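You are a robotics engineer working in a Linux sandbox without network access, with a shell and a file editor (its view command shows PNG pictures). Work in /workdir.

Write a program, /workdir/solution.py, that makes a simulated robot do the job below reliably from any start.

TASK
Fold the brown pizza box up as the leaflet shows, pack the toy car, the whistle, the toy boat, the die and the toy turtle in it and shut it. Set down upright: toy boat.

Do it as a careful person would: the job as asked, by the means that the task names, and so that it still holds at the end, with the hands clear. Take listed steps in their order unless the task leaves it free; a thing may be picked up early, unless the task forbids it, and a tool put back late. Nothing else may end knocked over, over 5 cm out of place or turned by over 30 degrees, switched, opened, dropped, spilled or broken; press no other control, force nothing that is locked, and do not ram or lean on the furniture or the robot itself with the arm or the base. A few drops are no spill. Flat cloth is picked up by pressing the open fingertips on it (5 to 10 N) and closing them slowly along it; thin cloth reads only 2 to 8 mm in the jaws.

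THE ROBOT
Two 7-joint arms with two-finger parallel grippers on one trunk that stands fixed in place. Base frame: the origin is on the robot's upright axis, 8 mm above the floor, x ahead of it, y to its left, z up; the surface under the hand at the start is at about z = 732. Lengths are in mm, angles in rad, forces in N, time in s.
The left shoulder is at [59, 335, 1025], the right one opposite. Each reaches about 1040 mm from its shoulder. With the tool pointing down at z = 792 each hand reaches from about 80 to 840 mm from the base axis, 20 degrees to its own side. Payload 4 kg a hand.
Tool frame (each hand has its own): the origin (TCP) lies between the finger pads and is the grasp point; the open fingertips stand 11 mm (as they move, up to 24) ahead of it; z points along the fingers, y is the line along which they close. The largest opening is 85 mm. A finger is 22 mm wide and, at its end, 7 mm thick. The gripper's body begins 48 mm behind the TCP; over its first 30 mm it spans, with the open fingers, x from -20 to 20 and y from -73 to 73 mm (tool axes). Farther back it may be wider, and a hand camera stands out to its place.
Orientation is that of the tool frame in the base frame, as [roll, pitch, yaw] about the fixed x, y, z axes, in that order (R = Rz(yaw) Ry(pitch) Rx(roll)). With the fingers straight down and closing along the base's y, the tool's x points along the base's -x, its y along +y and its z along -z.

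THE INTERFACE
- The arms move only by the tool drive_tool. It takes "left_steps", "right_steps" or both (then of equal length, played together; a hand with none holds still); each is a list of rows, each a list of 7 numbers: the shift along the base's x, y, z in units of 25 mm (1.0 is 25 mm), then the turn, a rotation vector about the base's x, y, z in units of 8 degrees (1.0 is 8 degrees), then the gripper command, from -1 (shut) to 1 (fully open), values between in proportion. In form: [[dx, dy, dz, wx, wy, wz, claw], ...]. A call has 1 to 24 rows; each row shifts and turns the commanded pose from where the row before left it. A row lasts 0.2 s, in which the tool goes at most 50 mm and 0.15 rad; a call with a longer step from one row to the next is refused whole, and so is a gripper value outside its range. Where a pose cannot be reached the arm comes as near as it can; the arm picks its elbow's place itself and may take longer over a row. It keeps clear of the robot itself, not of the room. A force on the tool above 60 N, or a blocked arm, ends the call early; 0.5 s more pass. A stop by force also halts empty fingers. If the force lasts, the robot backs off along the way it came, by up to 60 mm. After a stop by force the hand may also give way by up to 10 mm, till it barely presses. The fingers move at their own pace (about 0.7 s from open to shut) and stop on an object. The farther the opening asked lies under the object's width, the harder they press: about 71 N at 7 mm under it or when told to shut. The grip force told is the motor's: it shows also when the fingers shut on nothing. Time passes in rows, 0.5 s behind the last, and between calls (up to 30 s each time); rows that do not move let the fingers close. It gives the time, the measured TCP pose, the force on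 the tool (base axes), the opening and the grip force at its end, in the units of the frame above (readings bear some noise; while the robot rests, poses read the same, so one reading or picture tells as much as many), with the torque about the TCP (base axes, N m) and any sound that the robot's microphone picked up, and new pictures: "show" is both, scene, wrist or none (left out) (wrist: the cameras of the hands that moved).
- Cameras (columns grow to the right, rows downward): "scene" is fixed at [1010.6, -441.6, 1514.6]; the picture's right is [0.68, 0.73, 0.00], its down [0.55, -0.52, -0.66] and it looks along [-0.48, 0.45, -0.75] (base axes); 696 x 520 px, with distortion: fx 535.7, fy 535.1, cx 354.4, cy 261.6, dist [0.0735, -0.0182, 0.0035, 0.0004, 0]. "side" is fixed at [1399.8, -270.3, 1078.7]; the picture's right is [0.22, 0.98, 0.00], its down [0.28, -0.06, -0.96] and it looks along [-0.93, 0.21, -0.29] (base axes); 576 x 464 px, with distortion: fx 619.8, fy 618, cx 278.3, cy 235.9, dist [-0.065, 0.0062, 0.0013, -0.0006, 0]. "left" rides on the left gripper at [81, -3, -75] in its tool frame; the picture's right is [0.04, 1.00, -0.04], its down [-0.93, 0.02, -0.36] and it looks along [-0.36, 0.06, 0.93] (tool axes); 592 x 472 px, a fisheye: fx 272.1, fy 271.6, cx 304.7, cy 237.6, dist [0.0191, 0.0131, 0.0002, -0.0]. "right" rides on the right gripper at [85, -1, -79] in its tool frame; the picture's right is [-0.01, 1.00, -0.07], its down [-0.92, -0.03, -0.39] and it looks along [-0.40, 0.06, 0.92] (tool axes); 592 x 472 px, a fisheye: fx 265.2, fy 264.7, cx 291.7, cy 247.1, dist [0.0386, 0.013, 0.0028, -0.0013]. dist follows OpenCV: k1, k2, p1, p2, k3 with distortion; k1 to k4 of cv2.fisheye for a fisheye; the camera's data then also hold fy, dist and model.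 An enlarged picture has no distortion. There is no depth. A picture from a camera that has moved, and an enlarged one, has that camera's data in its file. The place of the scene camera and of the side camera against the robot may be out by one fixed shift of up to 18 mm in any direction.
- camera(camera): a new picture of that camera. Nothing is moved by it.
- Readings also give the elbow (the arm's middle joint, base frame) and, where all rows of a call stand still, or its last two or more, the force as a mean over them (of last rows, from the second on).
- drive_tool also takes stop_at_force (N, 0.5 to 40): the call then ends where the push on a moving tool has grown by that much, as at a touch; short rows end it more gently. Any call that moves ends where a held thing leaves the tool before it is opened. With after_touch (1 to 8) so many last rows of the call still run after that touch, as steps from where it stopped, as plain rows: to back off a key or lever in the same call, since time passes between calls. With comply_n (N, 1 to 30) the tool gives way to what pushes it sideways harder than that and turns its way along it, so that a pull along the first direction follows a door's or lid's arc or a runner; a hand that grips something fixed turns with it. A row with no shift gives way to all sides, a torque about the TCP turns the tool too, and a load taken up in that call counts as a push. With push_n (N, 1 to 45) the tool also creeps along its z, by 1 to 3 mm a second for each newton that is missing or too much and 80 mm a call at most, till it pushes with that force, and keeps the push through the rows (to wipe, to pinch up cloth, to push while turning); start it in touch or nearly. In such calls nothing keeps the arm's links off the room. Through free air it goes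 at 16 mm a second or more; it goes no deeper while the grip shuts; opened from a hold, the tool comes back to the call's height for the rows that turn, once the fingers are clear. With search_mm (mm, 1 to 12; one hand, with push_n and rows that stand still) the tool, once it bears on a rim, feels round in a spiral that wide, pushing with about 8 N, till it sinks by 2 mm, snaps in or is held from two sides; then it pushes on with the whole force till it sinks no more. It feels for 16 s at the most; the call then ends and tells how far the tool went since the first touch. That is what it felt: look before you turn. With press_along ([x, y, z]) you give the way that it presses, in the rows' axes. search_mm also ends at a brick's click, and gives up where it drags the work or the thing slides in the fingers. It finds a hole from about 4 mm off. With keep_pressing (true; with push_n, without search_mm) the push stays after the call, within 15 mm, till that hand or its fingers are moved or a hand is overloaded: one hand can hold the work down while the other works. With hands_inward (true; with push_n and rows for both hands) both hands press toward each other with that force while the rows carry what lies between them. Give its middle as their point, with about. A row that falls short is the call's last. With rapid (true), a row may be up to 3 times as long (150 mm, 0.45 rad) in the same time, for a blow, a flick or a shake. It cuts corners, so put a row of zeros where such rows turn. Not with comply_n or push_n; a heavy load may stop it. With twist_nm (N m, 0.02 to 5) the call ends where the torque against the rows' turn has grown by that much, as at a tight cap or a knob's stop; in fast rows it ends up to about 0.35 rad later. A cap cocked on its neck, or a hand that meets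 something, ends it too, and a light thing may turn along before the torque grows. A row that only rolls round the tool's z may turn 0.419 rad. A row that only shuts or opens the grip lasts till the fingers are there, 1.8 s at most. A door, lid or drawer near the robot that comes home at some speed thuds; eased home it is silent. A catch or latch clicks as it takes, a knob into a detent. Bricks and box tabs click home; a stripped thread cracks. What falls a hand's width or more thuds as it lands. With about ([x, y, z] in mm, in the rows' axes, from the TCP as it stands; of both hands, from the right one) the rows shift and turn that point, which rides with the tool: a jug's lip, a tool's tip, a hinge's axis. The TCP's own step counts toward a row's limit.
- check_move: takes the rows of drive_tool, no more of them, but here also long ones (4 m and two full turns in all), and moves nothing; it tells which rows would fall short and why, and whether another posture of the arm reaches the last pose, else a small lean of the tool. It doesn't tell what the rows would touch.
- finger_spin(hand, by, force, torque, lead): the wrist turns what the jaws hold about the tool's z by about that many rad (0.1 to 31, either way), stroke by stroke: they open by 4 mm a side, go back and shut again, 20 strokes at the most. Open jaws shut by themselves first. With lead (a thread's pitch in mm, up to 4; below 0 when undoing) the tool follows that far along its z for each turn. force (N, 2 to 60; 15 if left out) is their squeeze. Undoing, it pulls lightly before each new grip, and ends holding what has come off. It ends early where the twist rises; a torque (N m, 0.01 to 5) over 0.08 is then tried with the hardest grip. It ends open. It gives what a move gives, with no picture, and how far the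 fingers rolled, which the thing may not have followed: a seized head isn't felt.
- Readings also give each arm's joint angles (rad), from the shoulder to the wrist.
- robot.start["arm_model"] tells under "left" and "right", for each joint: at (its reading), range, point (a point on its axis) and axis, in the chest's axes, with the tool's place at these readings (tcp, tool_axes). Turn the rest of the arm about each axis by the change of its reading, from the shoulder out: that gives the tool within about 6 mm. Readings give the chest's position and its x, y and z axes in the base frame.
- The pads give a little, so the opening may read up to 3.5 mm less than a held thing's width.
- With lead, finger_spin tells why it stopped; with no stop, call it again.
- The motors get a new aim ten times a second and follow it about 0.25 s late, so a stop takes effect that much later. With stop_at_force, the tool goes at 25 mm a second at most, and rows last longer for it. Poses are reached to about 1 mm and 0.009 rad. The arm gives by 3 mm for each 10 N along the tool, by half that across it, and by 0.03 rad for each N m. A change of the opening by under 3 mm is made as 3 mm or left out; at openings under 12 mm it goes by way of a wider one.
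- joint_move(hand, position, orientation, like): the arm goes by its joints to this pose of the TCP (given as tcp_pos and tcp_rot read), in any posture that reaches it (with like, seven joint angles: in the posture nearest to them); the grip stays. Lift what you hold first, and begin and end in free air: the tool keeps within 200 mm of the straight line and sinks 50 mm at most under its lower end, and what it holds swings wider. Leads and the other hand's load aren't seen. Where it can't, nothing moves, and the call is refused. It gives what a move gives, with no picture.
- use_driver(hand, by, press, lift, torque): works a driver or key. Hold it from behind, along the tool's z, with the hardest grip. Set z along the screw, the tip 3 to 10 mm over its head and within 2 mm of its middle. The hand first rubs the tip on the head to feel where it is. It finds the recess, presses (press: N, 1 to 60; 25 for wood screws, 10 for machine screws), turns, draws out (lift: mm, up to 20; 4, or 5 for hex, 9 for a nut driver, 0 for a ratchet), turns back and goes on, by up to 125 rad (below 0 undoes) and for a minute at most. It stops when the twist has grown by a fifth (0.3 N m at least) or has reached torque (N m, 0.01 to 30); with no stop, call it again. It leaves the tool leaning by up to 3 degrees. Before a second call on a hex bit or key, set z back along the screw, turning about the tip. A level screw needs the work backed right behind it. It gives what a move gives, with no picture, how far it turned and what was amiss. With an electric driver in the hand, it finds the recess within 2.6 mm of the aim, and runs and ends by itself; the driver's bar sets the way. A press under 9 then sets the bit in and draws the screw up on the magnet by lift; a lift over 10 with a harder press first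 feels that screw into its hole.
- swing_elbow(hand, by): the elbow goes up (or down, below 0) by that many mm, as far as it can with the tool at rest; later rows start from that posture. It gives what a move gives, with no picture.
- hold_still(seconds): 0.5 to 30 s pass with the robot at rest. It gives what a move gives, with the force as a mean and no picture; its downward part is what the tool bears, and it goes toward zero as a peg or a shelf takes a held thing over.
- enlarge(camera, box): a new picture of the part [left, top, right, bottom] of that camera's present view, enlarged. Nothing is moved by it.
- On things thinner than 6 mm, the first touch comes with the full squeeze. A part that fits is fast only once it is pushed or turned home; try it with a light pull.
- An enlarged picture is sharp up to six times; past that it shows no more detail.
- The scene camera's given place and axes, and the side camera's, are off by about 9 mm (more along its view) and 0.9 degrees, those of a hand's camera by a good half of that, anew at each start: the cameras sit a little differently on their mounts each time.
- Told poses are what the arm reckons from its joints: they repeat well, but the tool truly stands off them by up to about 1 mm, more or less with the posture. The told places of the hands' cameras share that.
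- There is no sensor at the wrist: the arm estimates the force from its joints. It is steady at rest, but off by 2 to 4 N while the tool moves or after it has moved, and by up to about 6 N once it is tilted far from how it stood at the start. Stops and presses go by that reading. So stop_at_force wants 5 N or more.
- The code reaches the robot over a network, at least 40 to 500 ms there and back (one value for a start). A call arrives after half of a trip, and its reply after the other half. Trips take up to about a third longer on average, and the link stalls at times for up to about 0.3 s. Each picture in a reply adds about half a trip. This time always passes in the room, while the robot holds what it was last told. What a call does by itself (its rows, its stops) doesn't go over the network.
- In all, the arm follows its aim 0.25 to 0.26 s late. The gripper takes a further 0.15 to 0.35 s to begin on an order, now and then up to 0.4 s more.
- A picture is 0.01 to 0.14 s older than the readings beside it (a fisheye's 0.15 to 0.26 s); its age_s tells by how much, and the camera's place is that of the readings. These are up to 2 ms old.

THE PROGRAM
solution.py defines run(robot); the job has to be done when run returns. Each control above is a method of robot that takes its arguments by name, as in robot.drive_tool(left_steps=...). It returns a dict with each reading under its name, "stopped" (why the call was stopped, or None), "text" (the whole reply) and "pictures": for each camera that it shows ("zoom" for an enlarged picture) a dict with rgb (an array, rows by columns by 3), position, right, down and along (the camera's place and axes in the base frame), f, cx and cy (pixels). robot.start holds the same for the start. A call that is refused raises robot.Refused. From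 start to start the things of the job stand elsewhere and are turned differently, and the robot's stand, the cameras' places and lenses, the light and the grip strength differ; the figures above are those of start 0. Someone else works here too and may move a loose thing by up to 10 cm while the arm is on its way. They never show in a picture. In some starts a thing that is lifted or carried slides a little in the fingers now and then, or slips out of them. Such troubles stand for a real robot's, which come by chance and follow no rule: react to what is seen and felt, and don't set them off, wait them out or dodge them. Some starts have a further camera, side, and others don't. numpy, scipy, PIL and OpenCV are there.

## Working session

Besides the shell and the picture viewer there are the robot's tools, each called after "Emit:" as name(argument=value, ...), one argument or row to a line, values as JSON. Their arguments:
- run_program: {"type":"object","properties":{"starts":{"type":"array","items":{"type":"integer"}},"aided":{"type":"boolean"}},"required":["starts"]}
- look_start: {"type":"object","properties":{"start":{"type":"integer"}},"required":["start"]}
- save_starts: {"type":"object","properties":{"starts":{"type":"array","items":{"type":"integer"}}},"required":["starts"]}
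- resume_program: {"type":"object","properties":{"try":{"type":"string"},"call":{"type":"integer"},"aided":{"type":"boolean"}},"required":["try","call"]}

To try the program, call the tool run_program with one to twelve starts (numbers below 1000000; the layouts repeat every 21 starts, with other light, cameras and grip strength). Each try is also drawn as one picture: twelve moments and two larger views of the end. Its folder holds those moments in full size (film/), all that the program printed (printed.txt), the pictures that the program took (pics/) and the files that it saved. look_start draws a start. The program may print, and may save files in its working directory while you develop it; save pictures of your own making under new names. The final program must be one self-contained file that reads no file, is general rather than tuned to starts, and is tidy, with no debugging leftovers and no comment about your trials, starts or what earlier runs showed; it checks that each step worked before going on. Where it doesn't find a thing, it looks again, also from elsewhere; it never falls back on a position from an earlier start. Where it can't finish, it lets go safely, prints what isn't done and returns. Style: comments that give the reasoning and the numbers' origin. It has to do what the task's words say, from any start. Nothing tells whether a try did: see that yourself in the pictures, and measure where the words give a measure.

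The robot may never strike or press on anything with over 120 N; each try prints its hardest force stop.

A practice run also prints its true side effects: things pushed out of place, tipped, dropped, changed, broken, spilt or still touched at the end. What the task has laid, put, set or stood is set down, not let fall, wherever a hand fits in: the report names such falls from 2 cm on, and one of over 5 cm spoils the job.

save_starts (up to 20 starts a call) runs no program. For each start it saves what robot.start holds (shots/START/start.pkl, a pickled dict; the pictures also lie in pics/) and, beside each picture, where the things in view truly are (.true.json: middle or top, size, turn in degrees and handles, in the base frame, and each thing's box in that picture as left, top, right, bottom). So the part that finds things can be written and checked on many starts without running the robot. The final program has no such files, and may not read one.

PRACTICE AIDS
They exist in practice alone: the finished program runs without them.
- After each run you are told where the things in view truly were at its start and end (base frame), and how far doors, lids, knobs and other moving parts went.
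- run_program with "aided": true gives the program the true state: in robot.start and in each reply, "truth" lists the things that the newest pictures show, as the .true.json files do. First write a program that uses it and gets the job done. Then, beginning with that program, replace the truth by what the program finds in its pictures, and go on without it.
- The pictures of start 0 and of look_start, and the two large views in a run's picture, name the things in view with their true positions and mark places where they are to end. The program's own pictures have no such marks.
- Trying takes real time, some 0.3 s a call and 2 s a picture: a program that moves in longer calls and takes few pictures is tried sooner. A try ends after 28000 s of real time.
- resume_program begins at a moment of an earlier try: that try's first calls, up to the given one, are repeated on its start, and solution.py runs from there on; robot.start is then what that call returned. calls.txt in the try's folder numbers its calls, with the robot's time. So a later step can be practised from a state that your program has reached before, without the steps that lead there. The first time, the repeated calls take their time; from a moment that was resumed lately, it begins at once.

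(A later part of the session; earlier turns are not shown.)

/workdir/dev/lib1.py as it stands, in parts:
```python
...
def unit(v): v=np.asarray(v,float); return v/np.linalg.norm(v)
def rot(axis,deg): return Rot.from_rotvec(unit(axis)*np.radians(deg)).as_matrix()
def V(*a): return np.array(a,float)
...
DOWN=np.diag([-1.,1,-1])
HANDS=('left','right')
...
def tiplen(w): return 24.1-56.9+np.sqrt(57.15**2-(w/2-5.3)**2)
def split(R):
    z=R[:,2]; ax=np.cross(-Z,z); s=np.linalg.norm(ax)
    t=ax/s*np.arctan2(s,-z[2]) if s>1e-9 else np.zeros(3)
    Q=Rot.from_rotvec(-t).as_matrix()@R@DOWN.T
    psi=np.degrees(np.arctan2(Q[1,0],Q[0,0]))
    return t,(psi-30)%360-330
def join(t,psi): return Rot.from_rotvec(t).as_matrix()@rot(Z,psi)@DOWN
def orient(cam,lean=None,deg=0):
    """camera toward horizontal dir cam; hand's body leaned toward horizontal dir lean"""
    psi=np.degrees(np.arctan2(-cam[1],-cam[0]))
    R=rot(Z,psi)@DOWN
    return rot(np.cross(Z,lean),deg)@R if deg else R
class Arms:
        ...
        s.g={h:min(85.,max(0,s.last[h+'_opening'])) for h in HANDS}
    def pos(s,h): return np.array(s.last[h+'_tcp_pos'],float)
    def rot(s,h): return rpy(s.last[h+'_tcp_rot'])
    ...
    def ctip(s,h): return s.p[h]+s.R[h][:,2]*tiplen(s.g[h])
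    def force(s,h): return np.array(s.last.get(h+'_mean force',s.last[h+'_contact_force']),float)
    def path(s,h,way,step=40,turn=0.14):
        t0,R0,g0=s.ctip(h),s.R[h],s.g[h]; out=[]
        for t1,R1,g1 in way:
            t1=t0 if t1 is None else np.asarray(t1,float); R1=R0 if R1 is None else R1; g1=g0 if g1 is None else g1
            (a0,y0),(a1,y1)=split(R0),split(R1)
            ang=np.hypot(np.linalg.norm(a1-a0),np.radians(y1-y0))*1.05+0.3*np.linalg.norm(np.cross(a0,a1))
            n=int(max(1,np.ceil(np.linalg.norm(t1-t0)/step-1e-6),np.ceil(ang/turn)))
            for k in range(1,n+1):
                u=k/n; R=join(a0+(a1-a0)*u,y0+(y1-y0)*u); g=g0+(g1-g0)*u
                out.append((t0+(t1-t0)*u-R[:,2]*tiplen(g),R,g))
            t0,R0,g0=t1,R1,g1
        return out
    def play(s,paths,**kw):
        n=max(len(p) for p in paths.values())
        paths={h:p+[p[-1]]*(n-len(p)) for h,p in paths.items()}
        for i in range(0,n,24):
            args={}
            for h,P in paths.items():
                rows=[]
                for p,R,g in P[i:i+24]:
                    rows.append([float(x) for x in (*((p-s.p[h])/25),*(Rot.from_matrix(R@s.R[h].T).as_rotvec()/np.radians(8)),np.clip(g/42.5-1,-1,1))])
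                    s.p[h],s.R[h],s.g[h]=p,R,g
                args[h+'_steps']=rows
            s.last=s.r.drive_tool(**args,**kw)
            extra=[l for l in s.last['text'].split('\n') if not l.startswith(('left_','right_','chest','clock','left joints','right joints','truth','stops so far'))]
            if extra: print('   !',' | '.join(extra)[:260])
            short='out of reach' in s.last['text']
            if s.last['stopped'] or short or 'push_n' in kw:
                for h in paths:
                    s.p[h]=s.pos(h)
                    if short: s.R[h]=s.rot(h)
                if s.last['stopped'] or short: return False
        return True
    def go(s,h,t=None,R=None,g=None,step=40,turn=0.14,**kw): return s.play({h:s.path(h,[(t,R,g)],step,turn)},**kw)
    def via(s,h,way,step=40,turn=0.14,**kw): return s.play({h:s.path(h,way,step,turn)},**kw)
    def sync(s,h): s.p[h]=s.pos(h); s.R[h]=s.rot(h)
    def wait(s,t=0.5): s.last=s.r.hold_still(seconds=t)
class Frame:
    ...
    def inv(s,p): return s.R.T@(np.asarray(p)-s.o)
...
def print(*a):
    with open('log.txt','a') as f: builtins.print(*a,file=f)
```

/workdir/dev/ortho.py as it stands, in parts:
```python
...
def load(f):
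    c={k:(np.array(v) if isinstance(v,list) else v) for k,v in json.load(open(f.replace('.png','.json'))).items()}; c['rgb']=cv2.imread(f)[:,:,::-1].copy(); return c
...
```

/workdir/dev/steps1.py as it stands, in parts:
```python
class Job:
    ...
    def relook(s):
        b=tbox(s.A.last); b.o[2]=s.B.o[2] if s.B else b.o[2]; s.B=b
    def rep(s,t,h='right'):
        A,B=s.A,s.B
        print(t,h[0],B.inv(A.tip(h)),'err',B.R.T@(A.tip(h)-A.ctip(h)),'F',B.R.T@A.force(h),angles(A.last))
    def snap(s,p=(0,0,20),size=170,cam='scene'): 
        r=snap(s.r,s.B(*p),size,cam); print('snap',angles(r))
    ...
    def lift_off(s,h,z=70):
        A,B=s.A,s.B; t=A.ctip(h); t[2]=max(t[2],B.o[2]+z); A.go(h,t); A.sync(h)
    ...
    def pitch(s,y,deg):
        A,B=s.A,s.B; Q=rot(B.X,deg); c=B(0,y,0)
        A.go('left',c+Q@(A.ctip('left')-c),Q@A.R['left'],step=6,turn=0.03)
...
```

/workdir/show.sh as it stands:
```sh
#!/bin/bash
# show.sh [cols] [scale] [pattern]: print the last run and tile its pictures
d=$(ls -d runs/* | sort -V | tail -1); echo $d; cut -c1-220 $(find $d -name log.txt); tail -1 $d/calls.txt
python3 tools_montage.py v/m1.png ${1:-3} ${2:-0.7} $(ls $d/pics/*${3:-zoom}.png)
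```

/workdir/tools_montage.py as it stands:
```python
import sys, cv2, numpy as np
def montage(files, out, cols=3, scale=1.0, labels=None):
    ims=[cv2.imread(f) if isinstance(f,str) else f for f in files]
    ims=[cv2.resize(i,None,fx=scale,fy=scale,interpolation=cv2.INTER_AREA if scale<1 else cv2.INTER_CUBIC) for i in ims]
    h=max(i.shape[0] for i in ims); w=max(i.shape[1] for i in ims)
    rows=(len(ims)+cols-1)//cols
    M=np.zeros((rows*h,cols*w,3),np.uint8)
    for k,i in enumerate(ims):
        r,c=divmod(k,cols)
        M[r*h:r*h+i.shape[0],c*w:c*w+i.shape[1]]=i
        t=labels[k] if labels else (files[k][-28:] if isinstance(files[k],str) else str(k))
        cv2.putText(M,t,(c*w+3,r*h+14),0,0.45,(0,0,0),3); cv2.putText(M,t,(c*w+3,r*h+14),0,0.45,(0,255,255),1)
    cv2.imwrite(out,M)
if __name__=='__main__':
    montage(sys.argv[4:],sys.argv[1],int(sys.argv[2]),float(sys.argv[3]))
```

```bash
cd /workdir; ./show.sh 2 1
```

```text
runs/017_start4
26.6
(16, 24) r [ 40.  -71.1  14.1] err [ 0.  -0.6 -1.9] F [-1.7  1.1  5. ] box[500.0, -73.0, 739.0] -96.0 t0 ls=90 wt=97 iw=53 fw=90 lbe=72 rs=90 rbe=76 llw=1
     25.2 2.2 [90.0, 97.0, 52.7]
(10, 27) r [ 40.3 -70.    7.9] err [ 0.3 -1.  -2.1] F [-0.3  0.3  5.5] box[500.0, -73.0, 739.0] -96.0 t0 ls=90 iw=54 wt=97 fw=90 lbe=72 rs=90 rbe=76 llw=1
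     27.6 2.6 [89.7, 97.0, 53.8]
(10, 23) r [ 40.3 -72.2   7.7] err [ 0.3 -1.2 -2.3] F [1.5 2.3 3.7] box[500.0, -73.0, 739.0] -96.0 t0 ls=90 iw=59 wt=97 fw=89 lbe=72 rs=90 rbe=76 llw=1
     24.0 3.7 [89.2, 97.1, 59.4]
(10, 20) r [ 40.1 -72.7   7.6] err [ 0.1 -0.2 -2.4] F [1.8 2.2 4.7] box[500.0, -72.0, 739.0] -97.0 t0 ls=90 iw=61 wt=96 fw=88 lbe=72 rs=90 rbe=76 llw=1
     23.6 10.1 [88.5, 96.2, 61.4]
(10, 17) r [ 40.4 -74.6   7.5] err [ 0.4 -0.6 -2.5] F [-0.   3.6  4.2] box[499.0, -73.0, 739.0] -97.0 t0 ls=90 iw=74 wt=87 fw=89 lbe=72 rs=89 rbe=76 llw=1
     21.2 13.4 [88.7, 87.3, 74.5]
(10, 13) r [ 40.1 -77.4   7.7] err [ 0.1 -1.4 -2.3] F [1.  1.  4.9] box[499.0, -73.0, 739.0] -97.0 t0 ls=90 iw=98 fw=89 wt=74 lbe=72 rs=88 rbe=76 llw=1
     15.2 5.2 [88.9, 73.6, 97.8]
(10, 0) r [ 40.  -80.1   7.5] err [-0.  -2.1 -2.5] F [-0.2  0.5  4.9] box[500.0, -73.0, 739.0] -97.0 t0 ls=90 iw=108 fw=90 wt=72 lbe=72 rs=88 rbe=76 llw=1
     9.2 21.7 [90.0, 72.3, 108.0]
snap box[500.0, -73.0, 739.0] -97.0 t0 rfe=90 ls=90 iw=108 fw=90 wt=72 lbe=72 rs=88 lfe=90
-5 r [ 40.3 -79.    7.6] err [ 0.3 -2.  -3.4] F [1.7 1.5 3.1] box[500.0, -73.0, 740.0] -97.0 t1 rfe=90 ls=90 iw=108 fw=90 wt=72 lbe=72 rs=88 lfe=90 bw=-1
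     10.4 24.8 [89.7, 71.7, 107.9]
-10 r [ 40.7 -78.2   7.7] err [ 0.7 -1.2 -3.3] F [0.5 3.6 1.9] box[500.0, -74.0, 742.0] -97.0 t2 rfe=90 ls=90 iw=108 fw=90 wt=70 lbe=72 rs=88 lfe=90 bw=-1
     12.0 29.6 [89.6, 70.5, 108.0]
-15 r [ 41.2 -77.7   8.4] err [ 1.2 -0.7 -2.6] F [1.7 5.2 2. ] box[499.0, -74.0, 743.0] -97.0 t3 rfe=90 ls=90 iw=104 fw=89 wt=68 lbe=72 rs=88 lfe=90 bw=-1
     14.4 31.8 [89.1, 68.2, 104.3]
0 r [ 39.8 -78.4   7.8] err [-0.2 -1.4 -3.2] F [-1.2  0.3  0.1] box[501.0, -72.0, 740.0] -96.0 t1 rfe=90 ls=90 iw=108 fw=90 wt=72 lbe=72 rs=88 lfe=90 bw=-1
     9.2 22.2 [90.4, 72.5, 107.7]
open r [ 40.3 -77.8   7.9] err [ 0.3 -0.8 -3.1] F [0.1 2.7 0.9] box[499.0, -73.0, 740.0] -97.0 t1 rfe=90 ls=90 iw=103 fw=90 wt=76 lbe=72 rs=88 lfe=90 bw=-1
snap box[499.0, -73.0, 740.0] -97.0 t1 ls=90 wt=77 lbe=72 rfe=90 iw=102 fw=90 lfe=90 rs=88 bw=-1
95 231.8 s enlarge
```

View /workdir/v/m1.png

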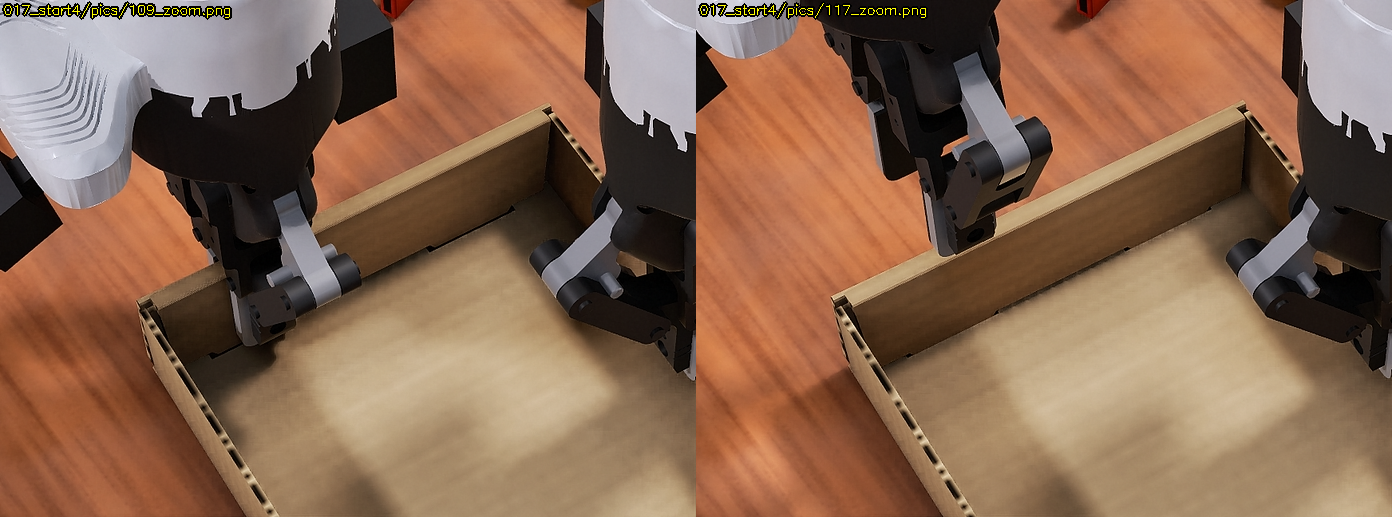

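```bash
cd /workdir
cat > dev/kin.py <<'E'
class Chain:
    def __init__(s,model,chest_p,chest_R):
        s.q0=np.array(model['at']); s.lim=np.array(model['range'])
        C=np.array(chest_R).T; o=np.array(chest_p)
        s.P=np.array(model['point'])@C.T+o; s.W=np.array(model['axis'])@C.T; s.W/=np.linalg.norm(s.W,axis=1)[:,None]
        s.tcp=C@model['tcp']+o; s.R0=C@np.array(model['tool_axes']).T
        s.K=[np.cross(np.eye(3),w) for w in s.W]; s.K2=[k@k for k in s.K]
    def fk(s,q):
        R=np.eye(3); t=np.zeros(3); P=np.empty((7,3)); W=np.empty((7,3))
        for i,d in enumerate(q-s.q0):
            P[i]=R@s.P[i]+t; W[i]=R@s.W[i]
            R=R@(np.eye(3)+np.sin(d)*s.K[i]+(1-np.cos(d))*s.K2[i]); t=P[i]-R@s.P[i]
        return R@s.tcp+t,R@s.R0,P,W
    def jac(s,q):
        p,R,P,W=s.fk(q); return p,R,P,np.vstack([np.cross(W,p-P).T/1000,W.T])
    def swivel(s,q):
        P=s.fk(q)[2]; u=unit(P[5]-P[1]); e=P[3]-P[1]; up=unit(Z-u*u[2]); return np.degrees(np.arctan2(e@np.cross(up,u),e@up))
E
cat dev/lib1.py - > solution.py <<'E'
def run(robot):
    A=Arms(robot); L=[]
    def rec(tag): L.append((tag,{h:(A.last[h+'_joint angles'],A.p[h].copy(),A.R[h].copy(),A.last[h+'_elbow']) for h in HANDS}))
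    def both(tag,x,y,z,cam,lean=None,deg=0):
        m=V(1,-1,1)
        A.play({'right':A.path('right',[(V(x,-y,z),orient(cam,lean,deg),85)]),'left':A.path('left',[(V(x,y+60,1100),None,85)])}); rec(tag)
    rec('start'); c=V(-1,0,0)
    both('same',513,177,1000,c); both('same',513,177,1000,c); both('x',620,177,1000,c); both('back',513,177,1000,c)
    both('y',513,400,1000,c); both('back',513,177,1000,c); both('y',513,30,1000,c); both('back',513,177,1000,c)
    both('z',513,177,850,c)
    for c in (V(0,1,0),V(1,0,0),V(0,-1,0)): both('yaw',513,177,850,c)
    both('lean',513,177,850,c,-Y,45); both('back',513,177,850,c)
    both('leanin',513,177,850,c,Y,20); both('back',513,177,850,c)
    c=V(1,0,0); both('yaw',650,177,850,c)
    for d in (25,50,70,50,25,0): both('fw%d'%d,650,177,850,c,-X,d)
    A.last=robot.swing_elbow(hand='right',by=-80); rec('swing'); print(A.last['text'][-300:])
    both('same',650,177,850,c); both('x',513,177,850,c); both('back',650,177,850,c); both('x',513,177,850,c); both('back',650,177,850,c)
    pickle.dump((robot.start['arm_model'],robot.start['chest position'],robot.start['chest axes'],L),open('k.pkl','wb'))
    for rows in ([[20,0,0,0,0,0,1]],[[0,0,0,0,0,-20,1],[0,0,0,0,0,-10,1]],[[0,16,8,0,0,0,1]]):
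        r=robot.check_move(right_steps=rows); print(r['text'])
E
```

```text
(no output)
```

Emit:
run_program(
  starts=[0],
  aided=true,
)

```text
start 0: the program ran to its end; ended at 64 s after 32 calls; force stops 0; side effects: none; picture: runs/018_start0/film.png
truly, at the start (base frame, mm): brown pizza box middle [591.0, -122.0, 734.0], turned -78.0 degrees; toy car middle [408.0, 23.0, 744.0], turned -171.0 degrees; brown pizza box inside top [593.0, -121.0, 735.0], turned -78.0 degrees; whistle middle [519.0, 70.0, 741.0], turned 77.0 degrees; toy boat middle [868.0, 29.0, 747.0], turned -173.0 degrees; die middle [858.0, 90.0, 744.0], turned -82.0 degrees; toy turtle middle [662.0, 74.0, 742.0], turned 25.0 degrees; brown pizza box front wall middle [491.0, -142.0, 734.0], turned to -0.0 degrees (shut 90.0, open 0.0); brown pizza box wall top middle [468.0, -147.0, 734.0], turned to 0.0 degrees (shut 90.0, open 0.0); brown pizza box right front ear middle [510.0, -242.0, 734.0], turned to -0.0 degrees (shut 90.0, open 0.0); brown pizza box inner wall middle [445.0, -152.0, 734.0], turned to 0.0 degrees (shut 90.0, open 0.0); brown pizza box right side middle [612.0, -222.0, 734.0], turned to 0.0 degrees (shut 90.0, open 0.0); box leaflet middle [669.0, 223.0, 865.0], turned -2.0 degrees; brown pizza box left front ear middle [469.0, -43.0, 734.0], turned to -0.0 degrees (shut 90.0, open 0.0); brown pizza box left side middle [571.0, -22.0, 734.0], turned to 0.0 degrees (shut 90.0, open 0.0); brown pizza box back wall middle [692.0, -101.0, 734.0], turned to -0.0 degrees (shut 90.0, open 0.0)
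truly, at the end (base frame, mm): brown pizza box middle [591.0, -122.0, 734.0], turned -78.0 degrees; toy car middle [408.0, 23.0, 744.0], turned -171.0 degrees; brown pizza box inside top [593.0, -121.0, 735.0], turned -78.0 degrees; whistle middle [519.0, 70.0, 741.0], turned 77.0 degrees; toy boat middle [868.0, 29.0, 747.0], turned -173.0 degrees; die middle [858.0, 90.0, 744.0], turned -82.0 degrees; toy turtle middle [662.0, 74.0, 742.0], turned 25.0 degrees; brown pizza box right side middle [612.0, -222.0, 734.0], turned to 0.0 degrees (shut 90.0, open 0.0); brown pizza box right back ear middle [712.0, -201.0, 734.0], turned to 0.0 degrees (shut 90.0, open 0.0); brown pizza box back wall middle [692.0, -101.0, 734.0], turned to -0.0 degrees (shut 90.0, open 0.0); brown pizza box right front ear middle [510.0, -242.0, 734.0], turned to -0.0 degrees (shut 90.0, open 0.0); brown pizza box right lid wing middle [808.0, -171.0, 734.0], turned to 0.0 degrees (shut 90.0, open 0.0); brown pizza box front wall middle [491.0, -142.0, 734.0], turned to -0.0 degrees (shut 90.0, open 0.0); brown pizza box lid middle [787.0, -81.0, 734.0], turned to 0.0 degrees (shut 90.0, open 0.0); brown pizza box left side middle [571.0, -22.0, 734.0], turned to 0.0 degrees (shut 90.0, open 0.0); brown pizza box left back ear middle [670.0, -1.0, 734.0], turned to 0.0 degrees (shut 90.0, open 0.0)
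truly, parts that move: brown pizza box front wall turns from 90 (shut) to 0 (open) degrees: -0 at the start, -0 to -0 on the way, -0 at the end; brown pizza box wall top turns from 90 (shut) to 0 (open) degrees: 0 at the start, 0 to 0 on the way, 0 at the end; brown pizza box right front ear turns from 90 (shut) to 0 (open) degrees: -0 at the start, -0 to -0 on the way, -0 at the end; brown pizza box inner wall turns from 90 (shut) to 0 (open) degrees: 0 at the start, 0 to 0 on the way, 0 at the end; brown pizza box right side turns from 90 (shut) to 0 (open) degrees: 0 at the start, 0 to 0 on the way, 0 at the end; brown pizza box left front ear turns from 90 (shut) to 0 (open) degrees: -0 at the start, -0 to -0 on the way, -0 at the end; brown pizza box left side turns from 90 (shut) to 0 (open) degrees: 0 at the start, 0 to 0 on the way, 0 at the end; brown pizza box back wall turns from 90 (shut) to 0 (open) degrees: -0 at the start, -0 to -0 on the way, -0 at the end
```

```bash
cd /workdir && cat runs/018*/log.txt; cat dev/lib1.py dev/kin.py - > /tmp/a.py <<'E'
from builtins import print
m,cp,cR,L=pickle.load(open('runs/018_start0/k.pkl','rb'))
np.set_printoptions(precision=2)
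for h in ('right','left'):
    C=Chain(m[h],cp,cR); prev=None
    for tag,d in L[:40 if h=='right' else 10]:
        q,p,R,el=d[h]; q=np.array(q); pred=''
        if prev:
            qq,p0,R0=prev; qq=qq.copy(); rv=Rot.from_matrix(R@R0.T).as_rotvec()
            for u in list(np.linspace(0,1,30))+[1,1]:
                pp,RR,P,J=C.jac(qq); e=np.r_[(p0+(p-p0)*u-pp)/1000,Rot.from_matrix(Rot.from_rotvec(rv*u).as_matrix()@R0@RR.T).as_rotvec()]
                qq+=J.T@np.linalg.solve(J@J.T+1e-5*np.eye(6),e)
            pred=f'minnorm swivel {C.swivel(qq):.1f}'
        print(h[0],tag,q,f'swivel {C.swivel(q):.1f}',pred,'fkerr %.1f'%np.linalg.norm(C.fk(q)[0]-p),el)
        prev=(q,p,R)
E
python3 /tmp/a.py
```

```text
[0.0, 0.1, 0.2]
right_torque: [-0.13, -0.03, 0.04]
right_opening: 85.1
right_gripper_force: 0.0
right_joint angles: [0.703, 1.075, 1.129, 1.14, -0.93, 1.428, 0.271]
right_elbow: [350.1, -96.1, 1220.2]
chest position: [0.1, -0.1, 1024.8]
chest axes: [[1.0, 0.0, 0.0], [0.0, 1.0, 0.0], [0.0, 0.0, 1.0]]
right hand would fall short: row 1 (row 1: joint 4 at its end (1 is at the shoulder); short by 385.0 mm and 0.0 rad; no clear posture reaches the last pose from here)
right hand would fall short: row 2 (row 2: joint 7 at its end (1 is at the shoulder); short by 1.0 mm and 0.716 rad; another posture of the arm reaches the last pose)
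right hand would fall short: row 1 (row 1: joint 4 at its end (1 is at the shoulder); short by 212.0 mm and 0.0 rad; no clear posture reaches the last pose from here)
r start [-0.14  0.54 -0.78  1.38  0.38  1.37  2.5 ] swivel -25.6  fkerr 0.8 [270.0, -367.1, 1387.1]
r same [-0.14  0.55 -0.78  1.4   0.38  1.35  2.49] swivel -25.6 minnorm swivel -25.6 fkerr 0.5 [272.0, -367.0, 1387.0]
r same [-0.14  0.55 -0.78  1.4   0.38  1.35  2.49] swivel -25.6 minnorm swivel -25.6 fkerr 0.7 [271.1, -367.1, 1387.0]
r x [-0.02  0.79 -0.7   0.95  0.47  1.55  2.6 ] swivel -31.6 minnorm swivel -31.5 fkerr 0.7 [354.1, -343.0, 1325.2]
r back [-0.14  0.55 -0.78  1.4   0.38  1.35  2.49] swivel -25.6 minnorm swivel -25.6 fkerr 0.6 [272.0, -366.9, 1387.0]
r y [-0.65  0.5  -0.78  1.47  0.36  1.32  2.98] swivel -23.9 minnorm swivel -23.8 fkerr 0.5 [213.0, -456.1, 1395.8]
r back [-0.14  0.55 -0.78  1.4   0.38  1.35  2.49] swivel -25.7 minnorm swivel -25.6 fkerr 0.4 [272.1, -367.8, 1386.9]
r y [ 0.23  0.69 -0.73  1.14  0.44  1.46  2.25] swivel -29.5 minnorm swivel -29.5 fkerr 0.6 [320.0, -276.9, 1352.1]
r back [-0.14  0.55 -0.78  1.4   0.38  1.35  2.49] swivel -25.7 minnorm swivel -25.7 fkerr 1.2 [272.1, -366.8, 1386.0]
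r z [-0.1   0.72 -0.68  1.65  0.53  0.97  2.37] swivel -26.2 minnorm swivel -26.0 fkerr 2.0 [331.1, -363.8, 1344.9]
r yaw [ 0.14  0.62 -0.28  1.66  0.21  0.89  1.07] swivel -10.3 minnorm swivel -10.0 fkerr 1.5 [303.1, -300.2, 1366.9]
r yaw [ 0.41  0.6   0.13  1.67 -0.1   0.87 -0.23] swivel 3.8 minnorm swivel 4.2 fkerr 1.4 [280.9, -241.0, 1372.0]
r yaw [ 0.69  0.65  0.57  1.68 -0.42  0.94 -1.52] swivel 19.3 minnorm swivel 18.8 fkerr 0.6 [262.0, -172.9, 1358.9]
r lean [-0.06  0.74  0.15  1.81 -1.03  1.1  -0.65] swivel 5.1 minnorm swivel 5.5 fkerr 1.0 [343.0, -352.8, 1335.0]
r back [ 0.67  0.64  0.55  1.69 -0.4   0.93 -1.55] swivel 18.3 minnorm swivel 18.7 fkerr 0.7 [261.9, -176.8, 1361.0]
r leanin [ 0.92  0.79  0.7   1.53 -0.18  1.09 -1.84] swivel 27.7 minnorm swivel 27.8 fkerr 1.6 [247.9, -93.1, 1317.0]
r back [ 0.67  0.64  0.54  1.69 -0.39  0.93 -1.54] swivel 18.0 minnorm swivel 18.1 fkerr 0.8 [263.0, -178.1, 1360.9]
r yaw [ 0.32  0.87  0.15  1.11 -0.12  1.17 -0.18] swivel 5.6 minnorm swivel 4.6 fkerr 1.2 [368.2, -234.0, 1294.9]
r fw25 [ 0.48  0.65  0.25  1.7  -0.04  0.38 -0.28] swivel 8.0 minnorm swivel 8.1 fkerr 1.0 [291.1, -216.1, 1357.0]
r fw50 [ 0.78  0.73  0.52  2.11 -0.13 -0.42 -0.39] swivel 18.7 minnorm swivel 18.6 fkerr 1.0 [265.9, -135.1, 1336.1]
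r fw70 [ 0.96  1.05  0.66  2.26 -0.31 -1.02 -0.59] swivel 31.6 minnorm swivel 25.6 fkerr 1.3 [276.0, -31.8, 1229.0]
r fw50 [ 0.79  0.73  0.53  2.11 -0.13 -0.43 -0.39] swivel 18.9 minnorm swivel 22.3 fkerr 0.6 [264.9, -133.0, 1334.9]
r fw25 [ 0.47  0.65  0.23  1.7  -0.01  0.38 -0.31] swivel 7.5 minnorm swivel 7.6 fkerr 1.3 [292.1, -217.0, 1358.1]
r fw0 [ 0.3   0.87  0.12  1.11 -0.09  1.16 -0.2 ] swivel 4.1 minnorm swivel 4.2 fkerr 0.9 [368.9, -238.0, 1296.0]
r swing [ 0.7   1.07  1.13  1.14 -0.93  1.43  0.27] swivel 54.5 minnorm swivel 4.0 fkerr 0.6 [350.1, -96.1, 1220.2]
r same [ 0.7   1.07  1.13  1.14 -0.93  1.43  0.27] swivel 54.4 minnorm swivel 54.4 fkerr 0.6 [350.1, -96.1, 1220.2]
r x [ 1.01  0.9   1.22  1.7  -0.9   1.22  0.44] swivel 50.2 minnorm swivel 49.4 fkerr 0.6 [246.0, -54.1, 1283.0]
r back [ 0.7   1.08  1.14  1.14 -0.94  1.43  0.27] swivel 55.0 minnorm swivel 55.0 fkerr 1.3 [350.9, -95.0, 1218.1]
r x [ 1.    0.9   1.22  1.7  -0.89  1.22  0.44] swivel 50.0 minnorm swivel 50.0 fkerr 0.6 [247.1, -54.9, 1283.0]
r back [ 0.71  1.08  1.14  1.14 -0.94  1.43  0.27] swivel 54.9 minnorm swivel 54.7 fkerr 1.3 [350.0, -95.0, 1218.9]
l start [-0.11  0.35 -0.46  1.4   0.15  1.43  2.79] swivel 11.5  fkerr 0.5 [199.0, 351.0, 1421.1]
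l same [-0.08  0.39 -0.46  1.2   0.17  1.58  2.8 ] swivel 13.3 minnorm swivel 13.3 fkerr 0.9 [218.0, 349.0, 1414.0]
l same [-0.08  0.39 -0.46  1.2   0.17  1.58  2.8 ] swivel 13.3 minnorm swivel 13.3 fkerr 0.9 [218.0, 349.0, 1414.0]
l x [ 0.02  0.7  -0.41  0.68  0.27  1.8   2.85] swivel 19.6 minnorm swivel 19.2 fkerr 0.7 [328.0, 329.9, 1349.0]
l back [-0.09  0.4  -0.47  1.19  0.18  1.59  2.79] swivel 14.0 minnorm swivel 13.6 fkerr 1.3 [220.0, 350.0, 1412.9]
l y [-0.81  0.55 -1.01  1.15  0.46  1.67  3.06] swivel 34.9 minnorm swivel 12.1 fkerr 1.2 [202.0, 491.0, 1386.9]
l back [-0.34  0.52 -0.99  1.19  0.43  1.65  2.6 ] swivel 32.6 minnorm swivel 33.1 fkerr 0.4 [247.9, 405.0, 1394.1]
l y [ 0.08  0.63 -0.92  0.98  0.49  1.72  2.33] swivel 36.1 minnorm swivel 36.5 fkerr 0.6 [302.0, 318.9, 1369.0]
l back [-0.34  0.52 -0.99  1.18  0.43  1.65  2.59] swivel 32.9 minnorm swivel 32.1 fkerr 0.8 [249.0, 406.1, 1392.9]
l z [-0.34  0.52 -0.99  1.18  0.43  1.65  2.59] swivel 32.9 minnorm swivel 32.8 fkerr 0.8 [249.0, 406.1, 1392.9]
```

```bash
cd /workdir
python3 - <<'E'
s=open('dev/lib1.py').read()
a=s.index("def split(R):"); b=s.index("def orient(")
s=s[:a]+'''def split(R):
    z=R[:,2]; ax=np.cross(-Z,z); s=np.linalg.norm(ax)
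    t=ax/s*np.arctan2(s,-z[2]) if s>1e-9 else np.zeros(3)
    Q=Rot.from_rotvec(-t).as_matrix()@R@DOWN.T
    return t,np.degrees(np.arctan2(Q[1,0],Q[0,0]))
def join(t,psi): return Rot.from_rotvec(t).as_matrix()@rot(Z,psi)@DOWN
def aim(back,cam):
    z=-unit(back); x=unit(cam-z*(cam@z)); return np.stack([x,np.cross(z,x),z],1)
'''+open('dev/kin.py').read()+'''    def follow(s,q,path):
        q=np.array(q,float); margin=9
        for p1,R1,_ in path:
            for it in range(2):
                p,R,P,J=s.jac(q); e=np.r_[(p1-p)/1000,Rot.from_matrix(R1@R.T).as_rotvec()]
                q+=J.T@np.linalg.solve(J@J.T+1e-4*np.eye(6),e)
            margin=min(margin,(q-s.lim[:,0]).min(),(s.lim[:,1]-q).min())
            if np.linalg.norm(e[:3])>0.02: margin=min(margin,-1)
        return margin,q
class Stuck(Exception): pass
'''+s[b:]
s=s.replace("""    def pos(s,h):""","""        s.chain={h:Chain(MODEL[h],s.last['chest position'],s.last['chest axes']) for h in HANDS}
    def q(s,h): return np.array(s.last[h+'_joint angles'])
    def travel(s,h,t,R,g=None,then=()):
        best=None
        for extra in (0,1):
            P=s.path(h,[(t,R,g)],long=extra); m,q=s.chain[h].follow(s.q(h),P)
            if then: m=min(m,s.chain[h].follow(q,s.path(h,then,start=(t,R,P[-1][2])))[0])
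            if best is None or m>best[0]: best=(m,P)
            if m>0.15: break
        print('   travel',h,'margin %.2f'%best[0])
        if best[0]<0: raise Stuck('travel')
        s.play({h:best[1]})
    def pos(s,h):""")
s=s.replace("def path(s,h,way,step=40,turn=0.14):\n        t0,R0,g0=s.ctip(h),s.R[h],s.g[h]; out=[]","def path(s,h,way,step=40,turn=0.14,long=0,start=None):\n        t0,R0,g0=start or (s.ctip(h),s.R[h],s.g[h]); out=[]")
s=s.replace("            ang=np.hypot(","            d=(y1-y0+180)%360-180; y1=y0+d-long*360*np.sign(d)\n            ang=np.hypot(")
s=s.replace("""            extra=[l for l in s.last['text'].split('\\n') if not l.startswith(('left_','right_','chest','clock','left joints','right joints','truth','stops so far'))]
            if extra: print('   !',' | '.join(extra)[:260])
""","            s.note()\n")
s=s.replace("            if s.last['stopped'] or short or","            if short: raise Stuck('short')\n            if s.last['stopped'] or short or")
s=s.replace("    def wait(s,t=0.5): s.last=s.r.hold_still(seconds=t)","""    def wait(s,t=0.5): s.last=s.r.hold_still(seconds=t); s.note()
    def note(s):
        extra=[l for l in s.last['text'].split('\\n') if not l.startswith(('left_','right_','chest','clock','left joints','right joints','truth','stops so far','hardest press'))]
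        if extra: print('   !',' | '.join(extra)[:260])""")
import pickle
s+="MODEL="+repr(pickle.load(open('shots/0/start.pkl','rb'))['arm_model'])+"\n"
open('dev/lib2.py','w').write(s)
E
cat > dev/steps2.py <<'E'
def cs(d): return np.cos(np.radians(d)),np.sin(np.radians(d))
class Job2(Job):
    def out(s,h): return 1 if s.hand[1]==h else -1
    def along(s,a): c,n=cs(a); return s.B.Y*c+Z*n
    def let_go(s,h,g=40):
        s.A.go(h,g=g); s.A.go(h,g=g)
    def seat(s):
        A,B=s.A,s.B; h='right'; sg=s.out(h)
        A.via(h,[(B(sg*30,-78,70),orient(sg*B.X),0),(B(sg*30,-78,55),None,None)],step=10)
        A.go(h,B(sg*30,-78,36),step=4); s.rep('seat'); A.go(h,B(sg*30,-78,70)); s.rep('seated')
    def hold_front(s,h,x=20):
        A,B=s.A,s.B; sg=s.out(h); R=orient(-sg*B.X,sg*B.X,15)
        A.travel(h,B(sg*x,-78,90),R,40); A.go(h,B(sg*x,-78,17),step=20); A.go(h,g=0); s.rep('holdfront',h); print(A.last[h+'_opening'],A.last[h+'_gripper_force'])
    def carry(s,sg,a,cam,lean=40,g=85,r=130,x=100):
        B=s.B; c,n=cs(a); lc,ln=cs(lean); drop=(110-x)*lc/ln+11/ln
        return (B(sg*x,81.5+r*c+1.5*n-g/2,max(10,1.5+r*n-drop)),orient(cam*sg*B.X,sg*B.X,lean),g)
    def lift(s,h,cam,flat):
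        A,B=s.A,s.B; sg=s.out(h); a0=16 if flat else 35; lean=40 if flat else 35
        t,R,g=s.carry(sg,a0,cam,lean); way=[s.carry(sg,a,cam,lean) for a in np.linspace(a0,92,10)]
        t0=A.ctip(h); A.go(h,B(sg*150,B.inv(t0)[1],120))
        A.travel(h,t+sg*B.X*40+Z*80,R,g,way); A.go(h,t+sg*B.X*35)
        if flat: s.pitch(-83,12); s.rep('pitched','left')
        A.go(h,t,step=10); s.rep('under',h)
        if flat: s.pitch(-83,-12); s.rep('down',h); s.snap((0,100,40),220)
        A.via(h,way,step=15); s.rep('up',h)
    def flap_pose(s,sg,a,f,cam,g,lean=20,x=25,r=15):
        B=s.B; d=s.along(a+f); c,n=cs(lean)
        return (B(sg*x,81.5,1.5)+194.6*s.along(a)+r*d,aim(c*d+n*sg*B.X,cam*sg*B.X),g)
    def wing_pose(s,sg,a,w,cam,g,lean=45,at=122,r=19):
        B=s.B; c,n=cs(w); d=sg*B.X*c+s.along(a+90)*n; c,n=cs(lean)
        return (B(sg*77,81.5,1.5)+at*s.along(a)+r*d,aim(c*s.along(a)+n*d,cam*d),g)
    def back_off(s,h,d=45): s.A.go(h,s.A.ctip(h)-s.A.R[h][:,2]*d,step=15)
    def flap(s,h,cam,top=125,hold=10):
        A,B=s.A,s.B; sg=s.out(h); F=lambda a,f,g=0:s.flap_pose(sg,a,f,cam,g)
        t,R,_=F(90,0); o=-B.Y*8.5
        A.via(h,[s.carry(sg,90,cam,g=g) for g in (70,55,40,30,20)])
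        A.via(h,[(B(sg*90,81.5,160)+o,None,20),(B(sg*62,81.5,188)+o,None,20),(B(sg*48,81.5,206)+o,None,20),(t+o,R,20),(t+o/2,R,12),(t,R,6)],step=12)
        A.go(h,t,g=0); s.rep('flapgrip',h); print(A.last[h+'_opening'],A.last[h+'_gripper_force']); s.snap((0,60,120),240)
        A.via(h,[F(90-40*u,top*u) for u in np.linspace(0,1,14)],step=15); s.rep('flaptop',h); s.snap((0,60,120),240)
        A.wait(hold); A.via(h,[F(50,f) for f in np.linspace(top,70,7)]); s.rep('flapback',h)
        s.let_go(h,50); s.back_off(h); s.rep('flapfree',h)
    def wing(s,h,cam,top=125,hold=10,a1=65):
        A,B=s.A,s.B; sg=s.out(h); W=lambda a,w,g=0:s.wing_pose(sg,a,w,cam,g)
        t,R,_=W(90,0)
        A.via(h,[(t-B.Y*(g-3)/2,R,g) for g in (85,70,55,40,30,20,12,6)],step=12)
        A.go(h,t,g=0); s.rep('winggrip',h); print(A.last[h+'_opening'],A.last[h+'_gripper_force'])
        A.via(h,[W(90+(a1-90)*u,top*u) for u in np.linspace(0,1,18)],step=15); s.rep('wingtop',h); s.snap((0,60,120),240)
        A.wait(hold); A.via(h,[W(a1+(55-a1)*u,top+(70-top)*u) for u in np.linspace(0,1,8)]); s.rep('wingback',h)
        s.let_go(h,30); s.back_off(h); s.rep('wingfree',h)
E
cat dev/lib2.py dev/steps1.py dev/steps2.py - > solution.py <<'E'
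def run(robot):
    J=Job2(robot); A=J.A; J.B.o[2]=737
    A.g['left']=0
    J.seat(); A.go('right',J.B(160,-60,120))
    J.let_go('left'); J.lift_off('left',90); A.wait(); J.relook()
    J.hold_front('left'); J.relook()
    J.lift('right',-1,True); J.flap('right',-1)
    J.lift('right',-1,False); J.wing('right',-1)
    A.go('right',J.B(170,-40,170))
    J.let_go('left'); J.lift_off('left',90); A.go('left',J.B(-150,-20,150)); J.relook()
    J.hold_front('right'); J.relook()
    J.lift('left',-1,False); J.wing('left',-1); J.snap((0,60,120),240)
E
```

```text
(no output)
```

Emit:
resume_program(
  try="017_start4",
  call=94,
  aided=true,
)

```text
start 4: the program ran to its end; ended at 385 s after 71 calls; force stops 0; side effects: toy box front is still touched; toy box inner is still touched; picture: runs/019_start4/film.png
truly, at the start (base frame, mm): brown pizza box middle [497.0, -71.0, 739.0], turned -97.0 degrees; toy car middle [589.0, 90.0, 748.0], turned 165.0 degrees; brown pizza box inside top [499.0, -72.0, 740.0], turned -97.0 degrees; whistle middle [313.0, 39.0, 746.0], turned -73.0 degrees; toy boat middle [353.0, 104.0, 752.0], turned -30.0 degrees; die middle [763.0, 38.0, 749.0], turned 178.0 degrees; toy turtle middle [698.0, 61.0, 747.0], turned -39.0 degrees; box leaflet middle [565.0, 253.0, 870.0], turned -1.0 degrees; folded orange t-shirt middle [442.0, 486.0, 768.0], turned 90.0 degrees; brown pizza box right front ear middle [382.0, -160.0, 739.0], turned to -0.0 degrees (shut 90.0, open 0.0); brown pizza box right side middle [485.0, -173.0, 739.0], turned to 0.0 degrees (shut 90.0, open 0.0); folded orange t-shirt middle [432.0, 482.0, 747.0], turned 88.0 degrees; brown pizza box front wall middle [396.0, -59.0, 739.0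], turned to -0.0 degrees (shut 90.0, open 0.0); orange t-shirt middle [699.0, 497.0, 759.0], its own corners (two of the hem, then the upper outer ends) [[749.0, 520.0, 740.0], [695.0, 491.0, 739.0], [667.0, 560.0, 738.0], [741.0, 382.0, 739.0]], the middle of its top edge [653.0, 463.0, 739.0], 22% lying open; brown pizza box wall top middle [372.0, -57.0, 739.0], turned to 0.0 degrees (shut 90.0, open 0.0); brown pizza box inner wall middle [349.0, -54.0, 739.0], turned to 0.0 degrees (shut 90.0, open 0.0)
truly, at the end (base frame, mm): brown pizza box middle [501.0, -72.0, 739.0], turned -97.0 degrees; toy car middle [589.0, 90.0, 748.0], turned 165.0 degrees; brown pizza box inside top [503.0, -73.0, 740.0], turned -97.0 degrees; whistle middle [313.0, 39.0, 746.0], turned -73.0 degrees; toy boat middle [353.0, 104.0, 752.0], turned -30.0 degrees; die middle [763.0, 38.0, 749.0], turned 178.0 degrees; toy turtle middle [698.0, 61.0, 747.0], turned -39.0 degrees; brown pizza box wall top middle [423.0, -63.0, 780.0], turned to 84.5 degrees (shut 90.0, open 0.0); brown pizza box inner wall middle [427.0, -63.0, 760.0], turned to 96.1 degrees (shut 90.0, open 0.0); brown pizza box front wall middle [420.0, -62.0, 760.0], turned to 89.5 degrees (shut 90.0, open 0.0); brown pizza box right front ear middle [416.0, -118.0, 760.0], turned to 89.5 degrees (shut 90.0, open 0.0); brown pizza box left front ear middle [431.0, -7.0, 760.0], turned to 89.5 degrees (shut 90.0, open 0.0); brown pizza box right side middle [491.0, -154.0, 759.0], turned to 88.8 degrees (shut 90.0, open 0.0); brown pizza box left lid wing middle [669.0, -11.0, 811.0], turned to 70.6 degrees (shut 90.0, open 0.0); brown pizza box left side middle [512.0, 9.0, 760.0], turned to 88.7 degrees (shut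 90.0, open 0.0); brown pizza box lid flap middle [724.0, -101.0, 874.0], turned to 0.0 degrees (shut 90.0, open 0.0)
truly, parts that move: brown pizza box right front ear turns from 90 (shut) to 0 (open) degrees: -0 at the start, -0 to 89.9 on the way, 89.5 at the end; brown pizza box right side turns from 90 (shut) to 0 (open) degrees: 0 at the start, 0 to 90.4 on the way, 88.8 at the end; brown pizza box front wall turns from 90 (shut) to 0 (open) degrees: -0 at the start, -0 to 90.6 on the way, 89.5 at the end; brown pizza box wall top turns from 90 (shut) to 0 (open) degrees: 0 at the start, 0 to 97.7 on the way, 84.5 at the end; brown pizza box inner wall turns from 90 (shut) to 0 (open) degrees: 0 at the start, 0 to 108 on the way, 96.1 at the end; brown pizza box left side turns from 90 (shut) to 0 (open) degrees: 90 at the start, 88.7 to 90.1 on the way, 88.7 at the end; brown pizza box left back ear turns from 90 (shut) to 0 (open) degrees: 72 at the start, 71.9 to 72.1 on the way, 72.1 at the end; brown pizza box back wall turns from 90 (shut) to 0 (open) degrees: -0.2 at the start, -1.2 to 8.7 on the way, -0.4 at the end
```

```bash
cd /workdir; ./show.sh 3 0.8
```

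```text
runs/019_start4
   ! heard: click, click
seat r [ 29.9 -76.4  44. ] err [-0.1  1.6  8. ] F [ 4.2 -1.7 17.1] box[499.0, -72.0, 740.0] -97.0 t1 ls=90 wt=84 iw=95 fw=91 lbe=72 rs=89 bw=-1 rbe=76 llw=1
seated r [ 30.  -77.9  69.7] err [ 0.   0.1 -0.3] F [0.4 1.1 0.1] box[499.0, -72.0, 740.0] -97.0 t1 ls=90 wt=84 lbe=72 iw=95 fw=89 rs=89 bw=-1 rbe=76 llw=1
   travel left margin 0.83
holdfront l [-19.4 -77.9  17.9] err [0.6 0.1 0.9] F [ 1.1 -1.1  2.4] box[500.0, -73.0, 739.0] -97.0 t0 wt=84 iw=96 fw=90 ls=90 rs=89 lbe=72 rbe=76
9.6 31.4
   travel right margin 0.55
pitched l [-21.2 -82.8  18.1] err [-0.3 -0.1  0.6] F [ 2.8 -3.3  0.8] box[498.0, -72.0, 755.0] -97.0 t11 wt=84 iw=96 fw=89 ls=90 rbe=76 rs=89 bw=-1
under r [ 99.4 164.5  10. ] err [-0.6  0.1 -0. ] F [-0.4 -0.3  0.3] box[498.0, -72.0, 755.0] -97.0 t11 wt=84 iw=96 fw=89 ls=90 rbe=76 bw=-1 rs=89
down r [ 99.9 164.7   9.9] err [-0.1  0.3 -0.1] F [ 0.4 -0.1 -0.3] box[501.0, -71.0, 740.0] -97.0 t1 wt=84 iw=96 fw=90 rlw=1 rbe=76 ls=90 l=6 bw=9 rs=89
snap box[501.0, -71.0, 740.0] -97.0 t1 wt=84 iw=96 fw=90 rlw=1 rfe=90 rbe=76 ls=90 l=6 bw=9
up r [ 99.8  36.4 102.2] err [-0.2  0.5 -0.2] F [-0.6  1.3  0.9] box[499.0, -73.0, 740.0] -98.0 t1 wt=85 iw=96 fw=90 rlw=3 rfe=90 ls=89 rs=89 rbe=76 l=102
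flapgrip r [ 25.7  81.9 210.5] err [ 0.7  0.4 -0.6] F [ 1.2  0.1 -0.8] box[500.0, -72.0, 739.0] -97.0 t0 wt=85 iw=96 fw=90 rfe=90 ls=89 rs=89 lbe=72 rbe=76
0.0 25.3
snap box[500.0, -72.0, 739.0] -97.0 t0 wt=85 iw=96 fw=90 rfe=90 ls=89 rs=89 lbe=72 rbe=76
flaptop r [ 25.7 191.9 152. ] err [0.7 0.2 0.1] F [ 0.5 -0.5  0.5] box[500.0, -72.0, 739.0] -97.0 t0 wt=85 iw=96 fw=90 rfe=90 ls=89 l=47 rlw=1 rs=89
snap box[500.0, -72.0, 739.0] -97.0 t0 wt=85 iw=96 fw=90 ls=89 l=47 rlw=1 rs=89 llw=1
flapback r [ 25.4 199.8 163.2] err [ 0.4  0.7 -0.3] F [ 0.6 -0.3 -0.1] box[500.0, -72.0, 739.0] -97.0 t0 wt=85 iw=96 fw=90 ls=89 l=47 rs=89 rlw=1 lbe=72
flapfree r [ 40.  177.8 200.1] err [-0.4 -0.1 -0.1] F [ 1.8 -0.2 -0.8] box[500.0, -72.0, 739.0] -97.0 t0 wt=85 iw=96 fw=90 ls=89 rs=89 rlw=1 l=47 lbe=72
   travel right margin 0.69
under r [100.7 147.9  42.3] err [ 0.7  1.5 -0.3] F [ 0.9 -0.6  0.7] box[500.0, -72.0, 739.0] -97.0 t0 wt=85 iw=96 fw=90 rlw=1 rbe=76 ls=89 l=47 rs=89
up r [100.6  37.1  98.3] err [0.6 1.2 0.3] F [-0.1  1.7  0.9] box[499.0, -72.0, 739.0] -97.0 t0 wt=85 iw=96 fw=90 rlw=2 rs=89 ls=89 rbe=76 l=106
winggrip r [ 97.1  85.8 124.1] err [1.1 4.3 0.6] F [0.7 5.  1.7] box[497.0, -73.0, 739.0] -98.0 t0 wt=85 iw=96 fw=90 rlw=6 ls=89 rbe=76 l=101 rs=89
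6.4 30.1
wingtop r [ 67.4 121.4 126.5] err [1.3 2.4 7.9] F [ 2.5 -0.5 12.1] box[498.0, -72.0, 739.0] -97.0 t0 wt=85 iw=96 fw=90 rlw=119 l=81 ls=89 rbe=76 rs=89
snap box[498.0, -72.0, 739.0] -97.0 t0 wt=85 iw=96 fw=90 rlw=119 rfe=90 l=81 ls=89 rbe=76
wingback r [ 83.6 143.3 124.3] err [ 0.1  6.5 12.6] F [ 1.1  4.7 16.6] box[499.0, -72.0, 739.0] -98.0 t0 wt=85 iw=96 fw=90 rlw=72 rfe=90 ls=89 l=70 rs=89
wingfree r [ 94.6 130.8 155.2] err [0.2 0.2 0.3] F [0.  0.8 0.9] box[499.0, -72.0, 739.0] -97.0 t0 wt=85 iw=96 fw=90 rfe=90 ls=89 rlw=70 rs=89 l=51
   travel right margin 0.43
holdfront r [ 20.3 -76.4  16.8] err [ 0.3  1.6 -0.2] F [ 0.3 -0.6 -0.4] box[501.0, -73.0, 739.0] -97.0 t0 wt=84 iw=96 fw=89 rfe=90 rs=89 ls=89 rbe=76 lbe=72
9.6 31.5
   travel left margin 0.97
under l [-99.1 146.3  42.8] err [ 0.9 -0.   0.2] F [-0.  -0.8  0.3] box[501.0, -73.0, 739.0] -97.0 t0 wt=84 iw=96 fw=89 llw=1 rfe=90 lbe=72 rs=89 l=50
up l [-99.8  36.2  99.3] err [0.2 0.3 1.4] F [ 0.2 -0.5 -0.9] box[501.0, -72.0, 740.0] -97.0 t1 wt=85 iw=96 fw=90 rfe=90 llw=1 ls=89 rs=89 lbe=72
winggrip l [-95.4  81.7 123.8] err [0.6 0.2 0.3] F [ 1.8 -2.2 -1.9] box[501.0, -72.0, 739.0] -97.0 t0 wt=85 iw=96 fw=89 rfe=90 llw=6 rs=89 l=102 lbe=72
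8.0 4.6
wingtop l [-67.  120.4 126.8] err [-0.9  1.5  8.2] F [-4.  -3.9  9.4] box[502.0, -74.0, 739.0] -98.0 t0 wt=84 iw=96 fw=89 rfe=90 llw=120 l=84 rs=89 lbe=72
snap box[502.0, -74.0, 739.0] -98.0 t0 wt=84 iw=96 fw=89 rfe=90 llw=120 l=84 rs=89 lbe=72
wingback l [-80.1 139.5 125.6] err [ 3.4  2.6 13.9] F [ 1.7 -1.9 14.2] box[502.0, -74.0, 739.0] -98.0 t0 wt=84 iw=96 fw=89 rfe=90 llw=74 rs=89 l=75 ls=89
wingfree l [-94.  131.  155.4] err [0.4 0.4 0.5] F [-0.5 -3.1 -2.1] box[501.0, -72.0, 739.0] -97.0 t0 wt=84 iw=96 fw=89 rfe=90 rs=89 llw=71 ls=89 l=53
snap box[501.0, -72.0, 739.0] -97.0 t0 wt=84 iw=96 fw=90 rfe=90 lfe=90 rs=89 llw=71 ls=89
165 384.6 s enlarge
```

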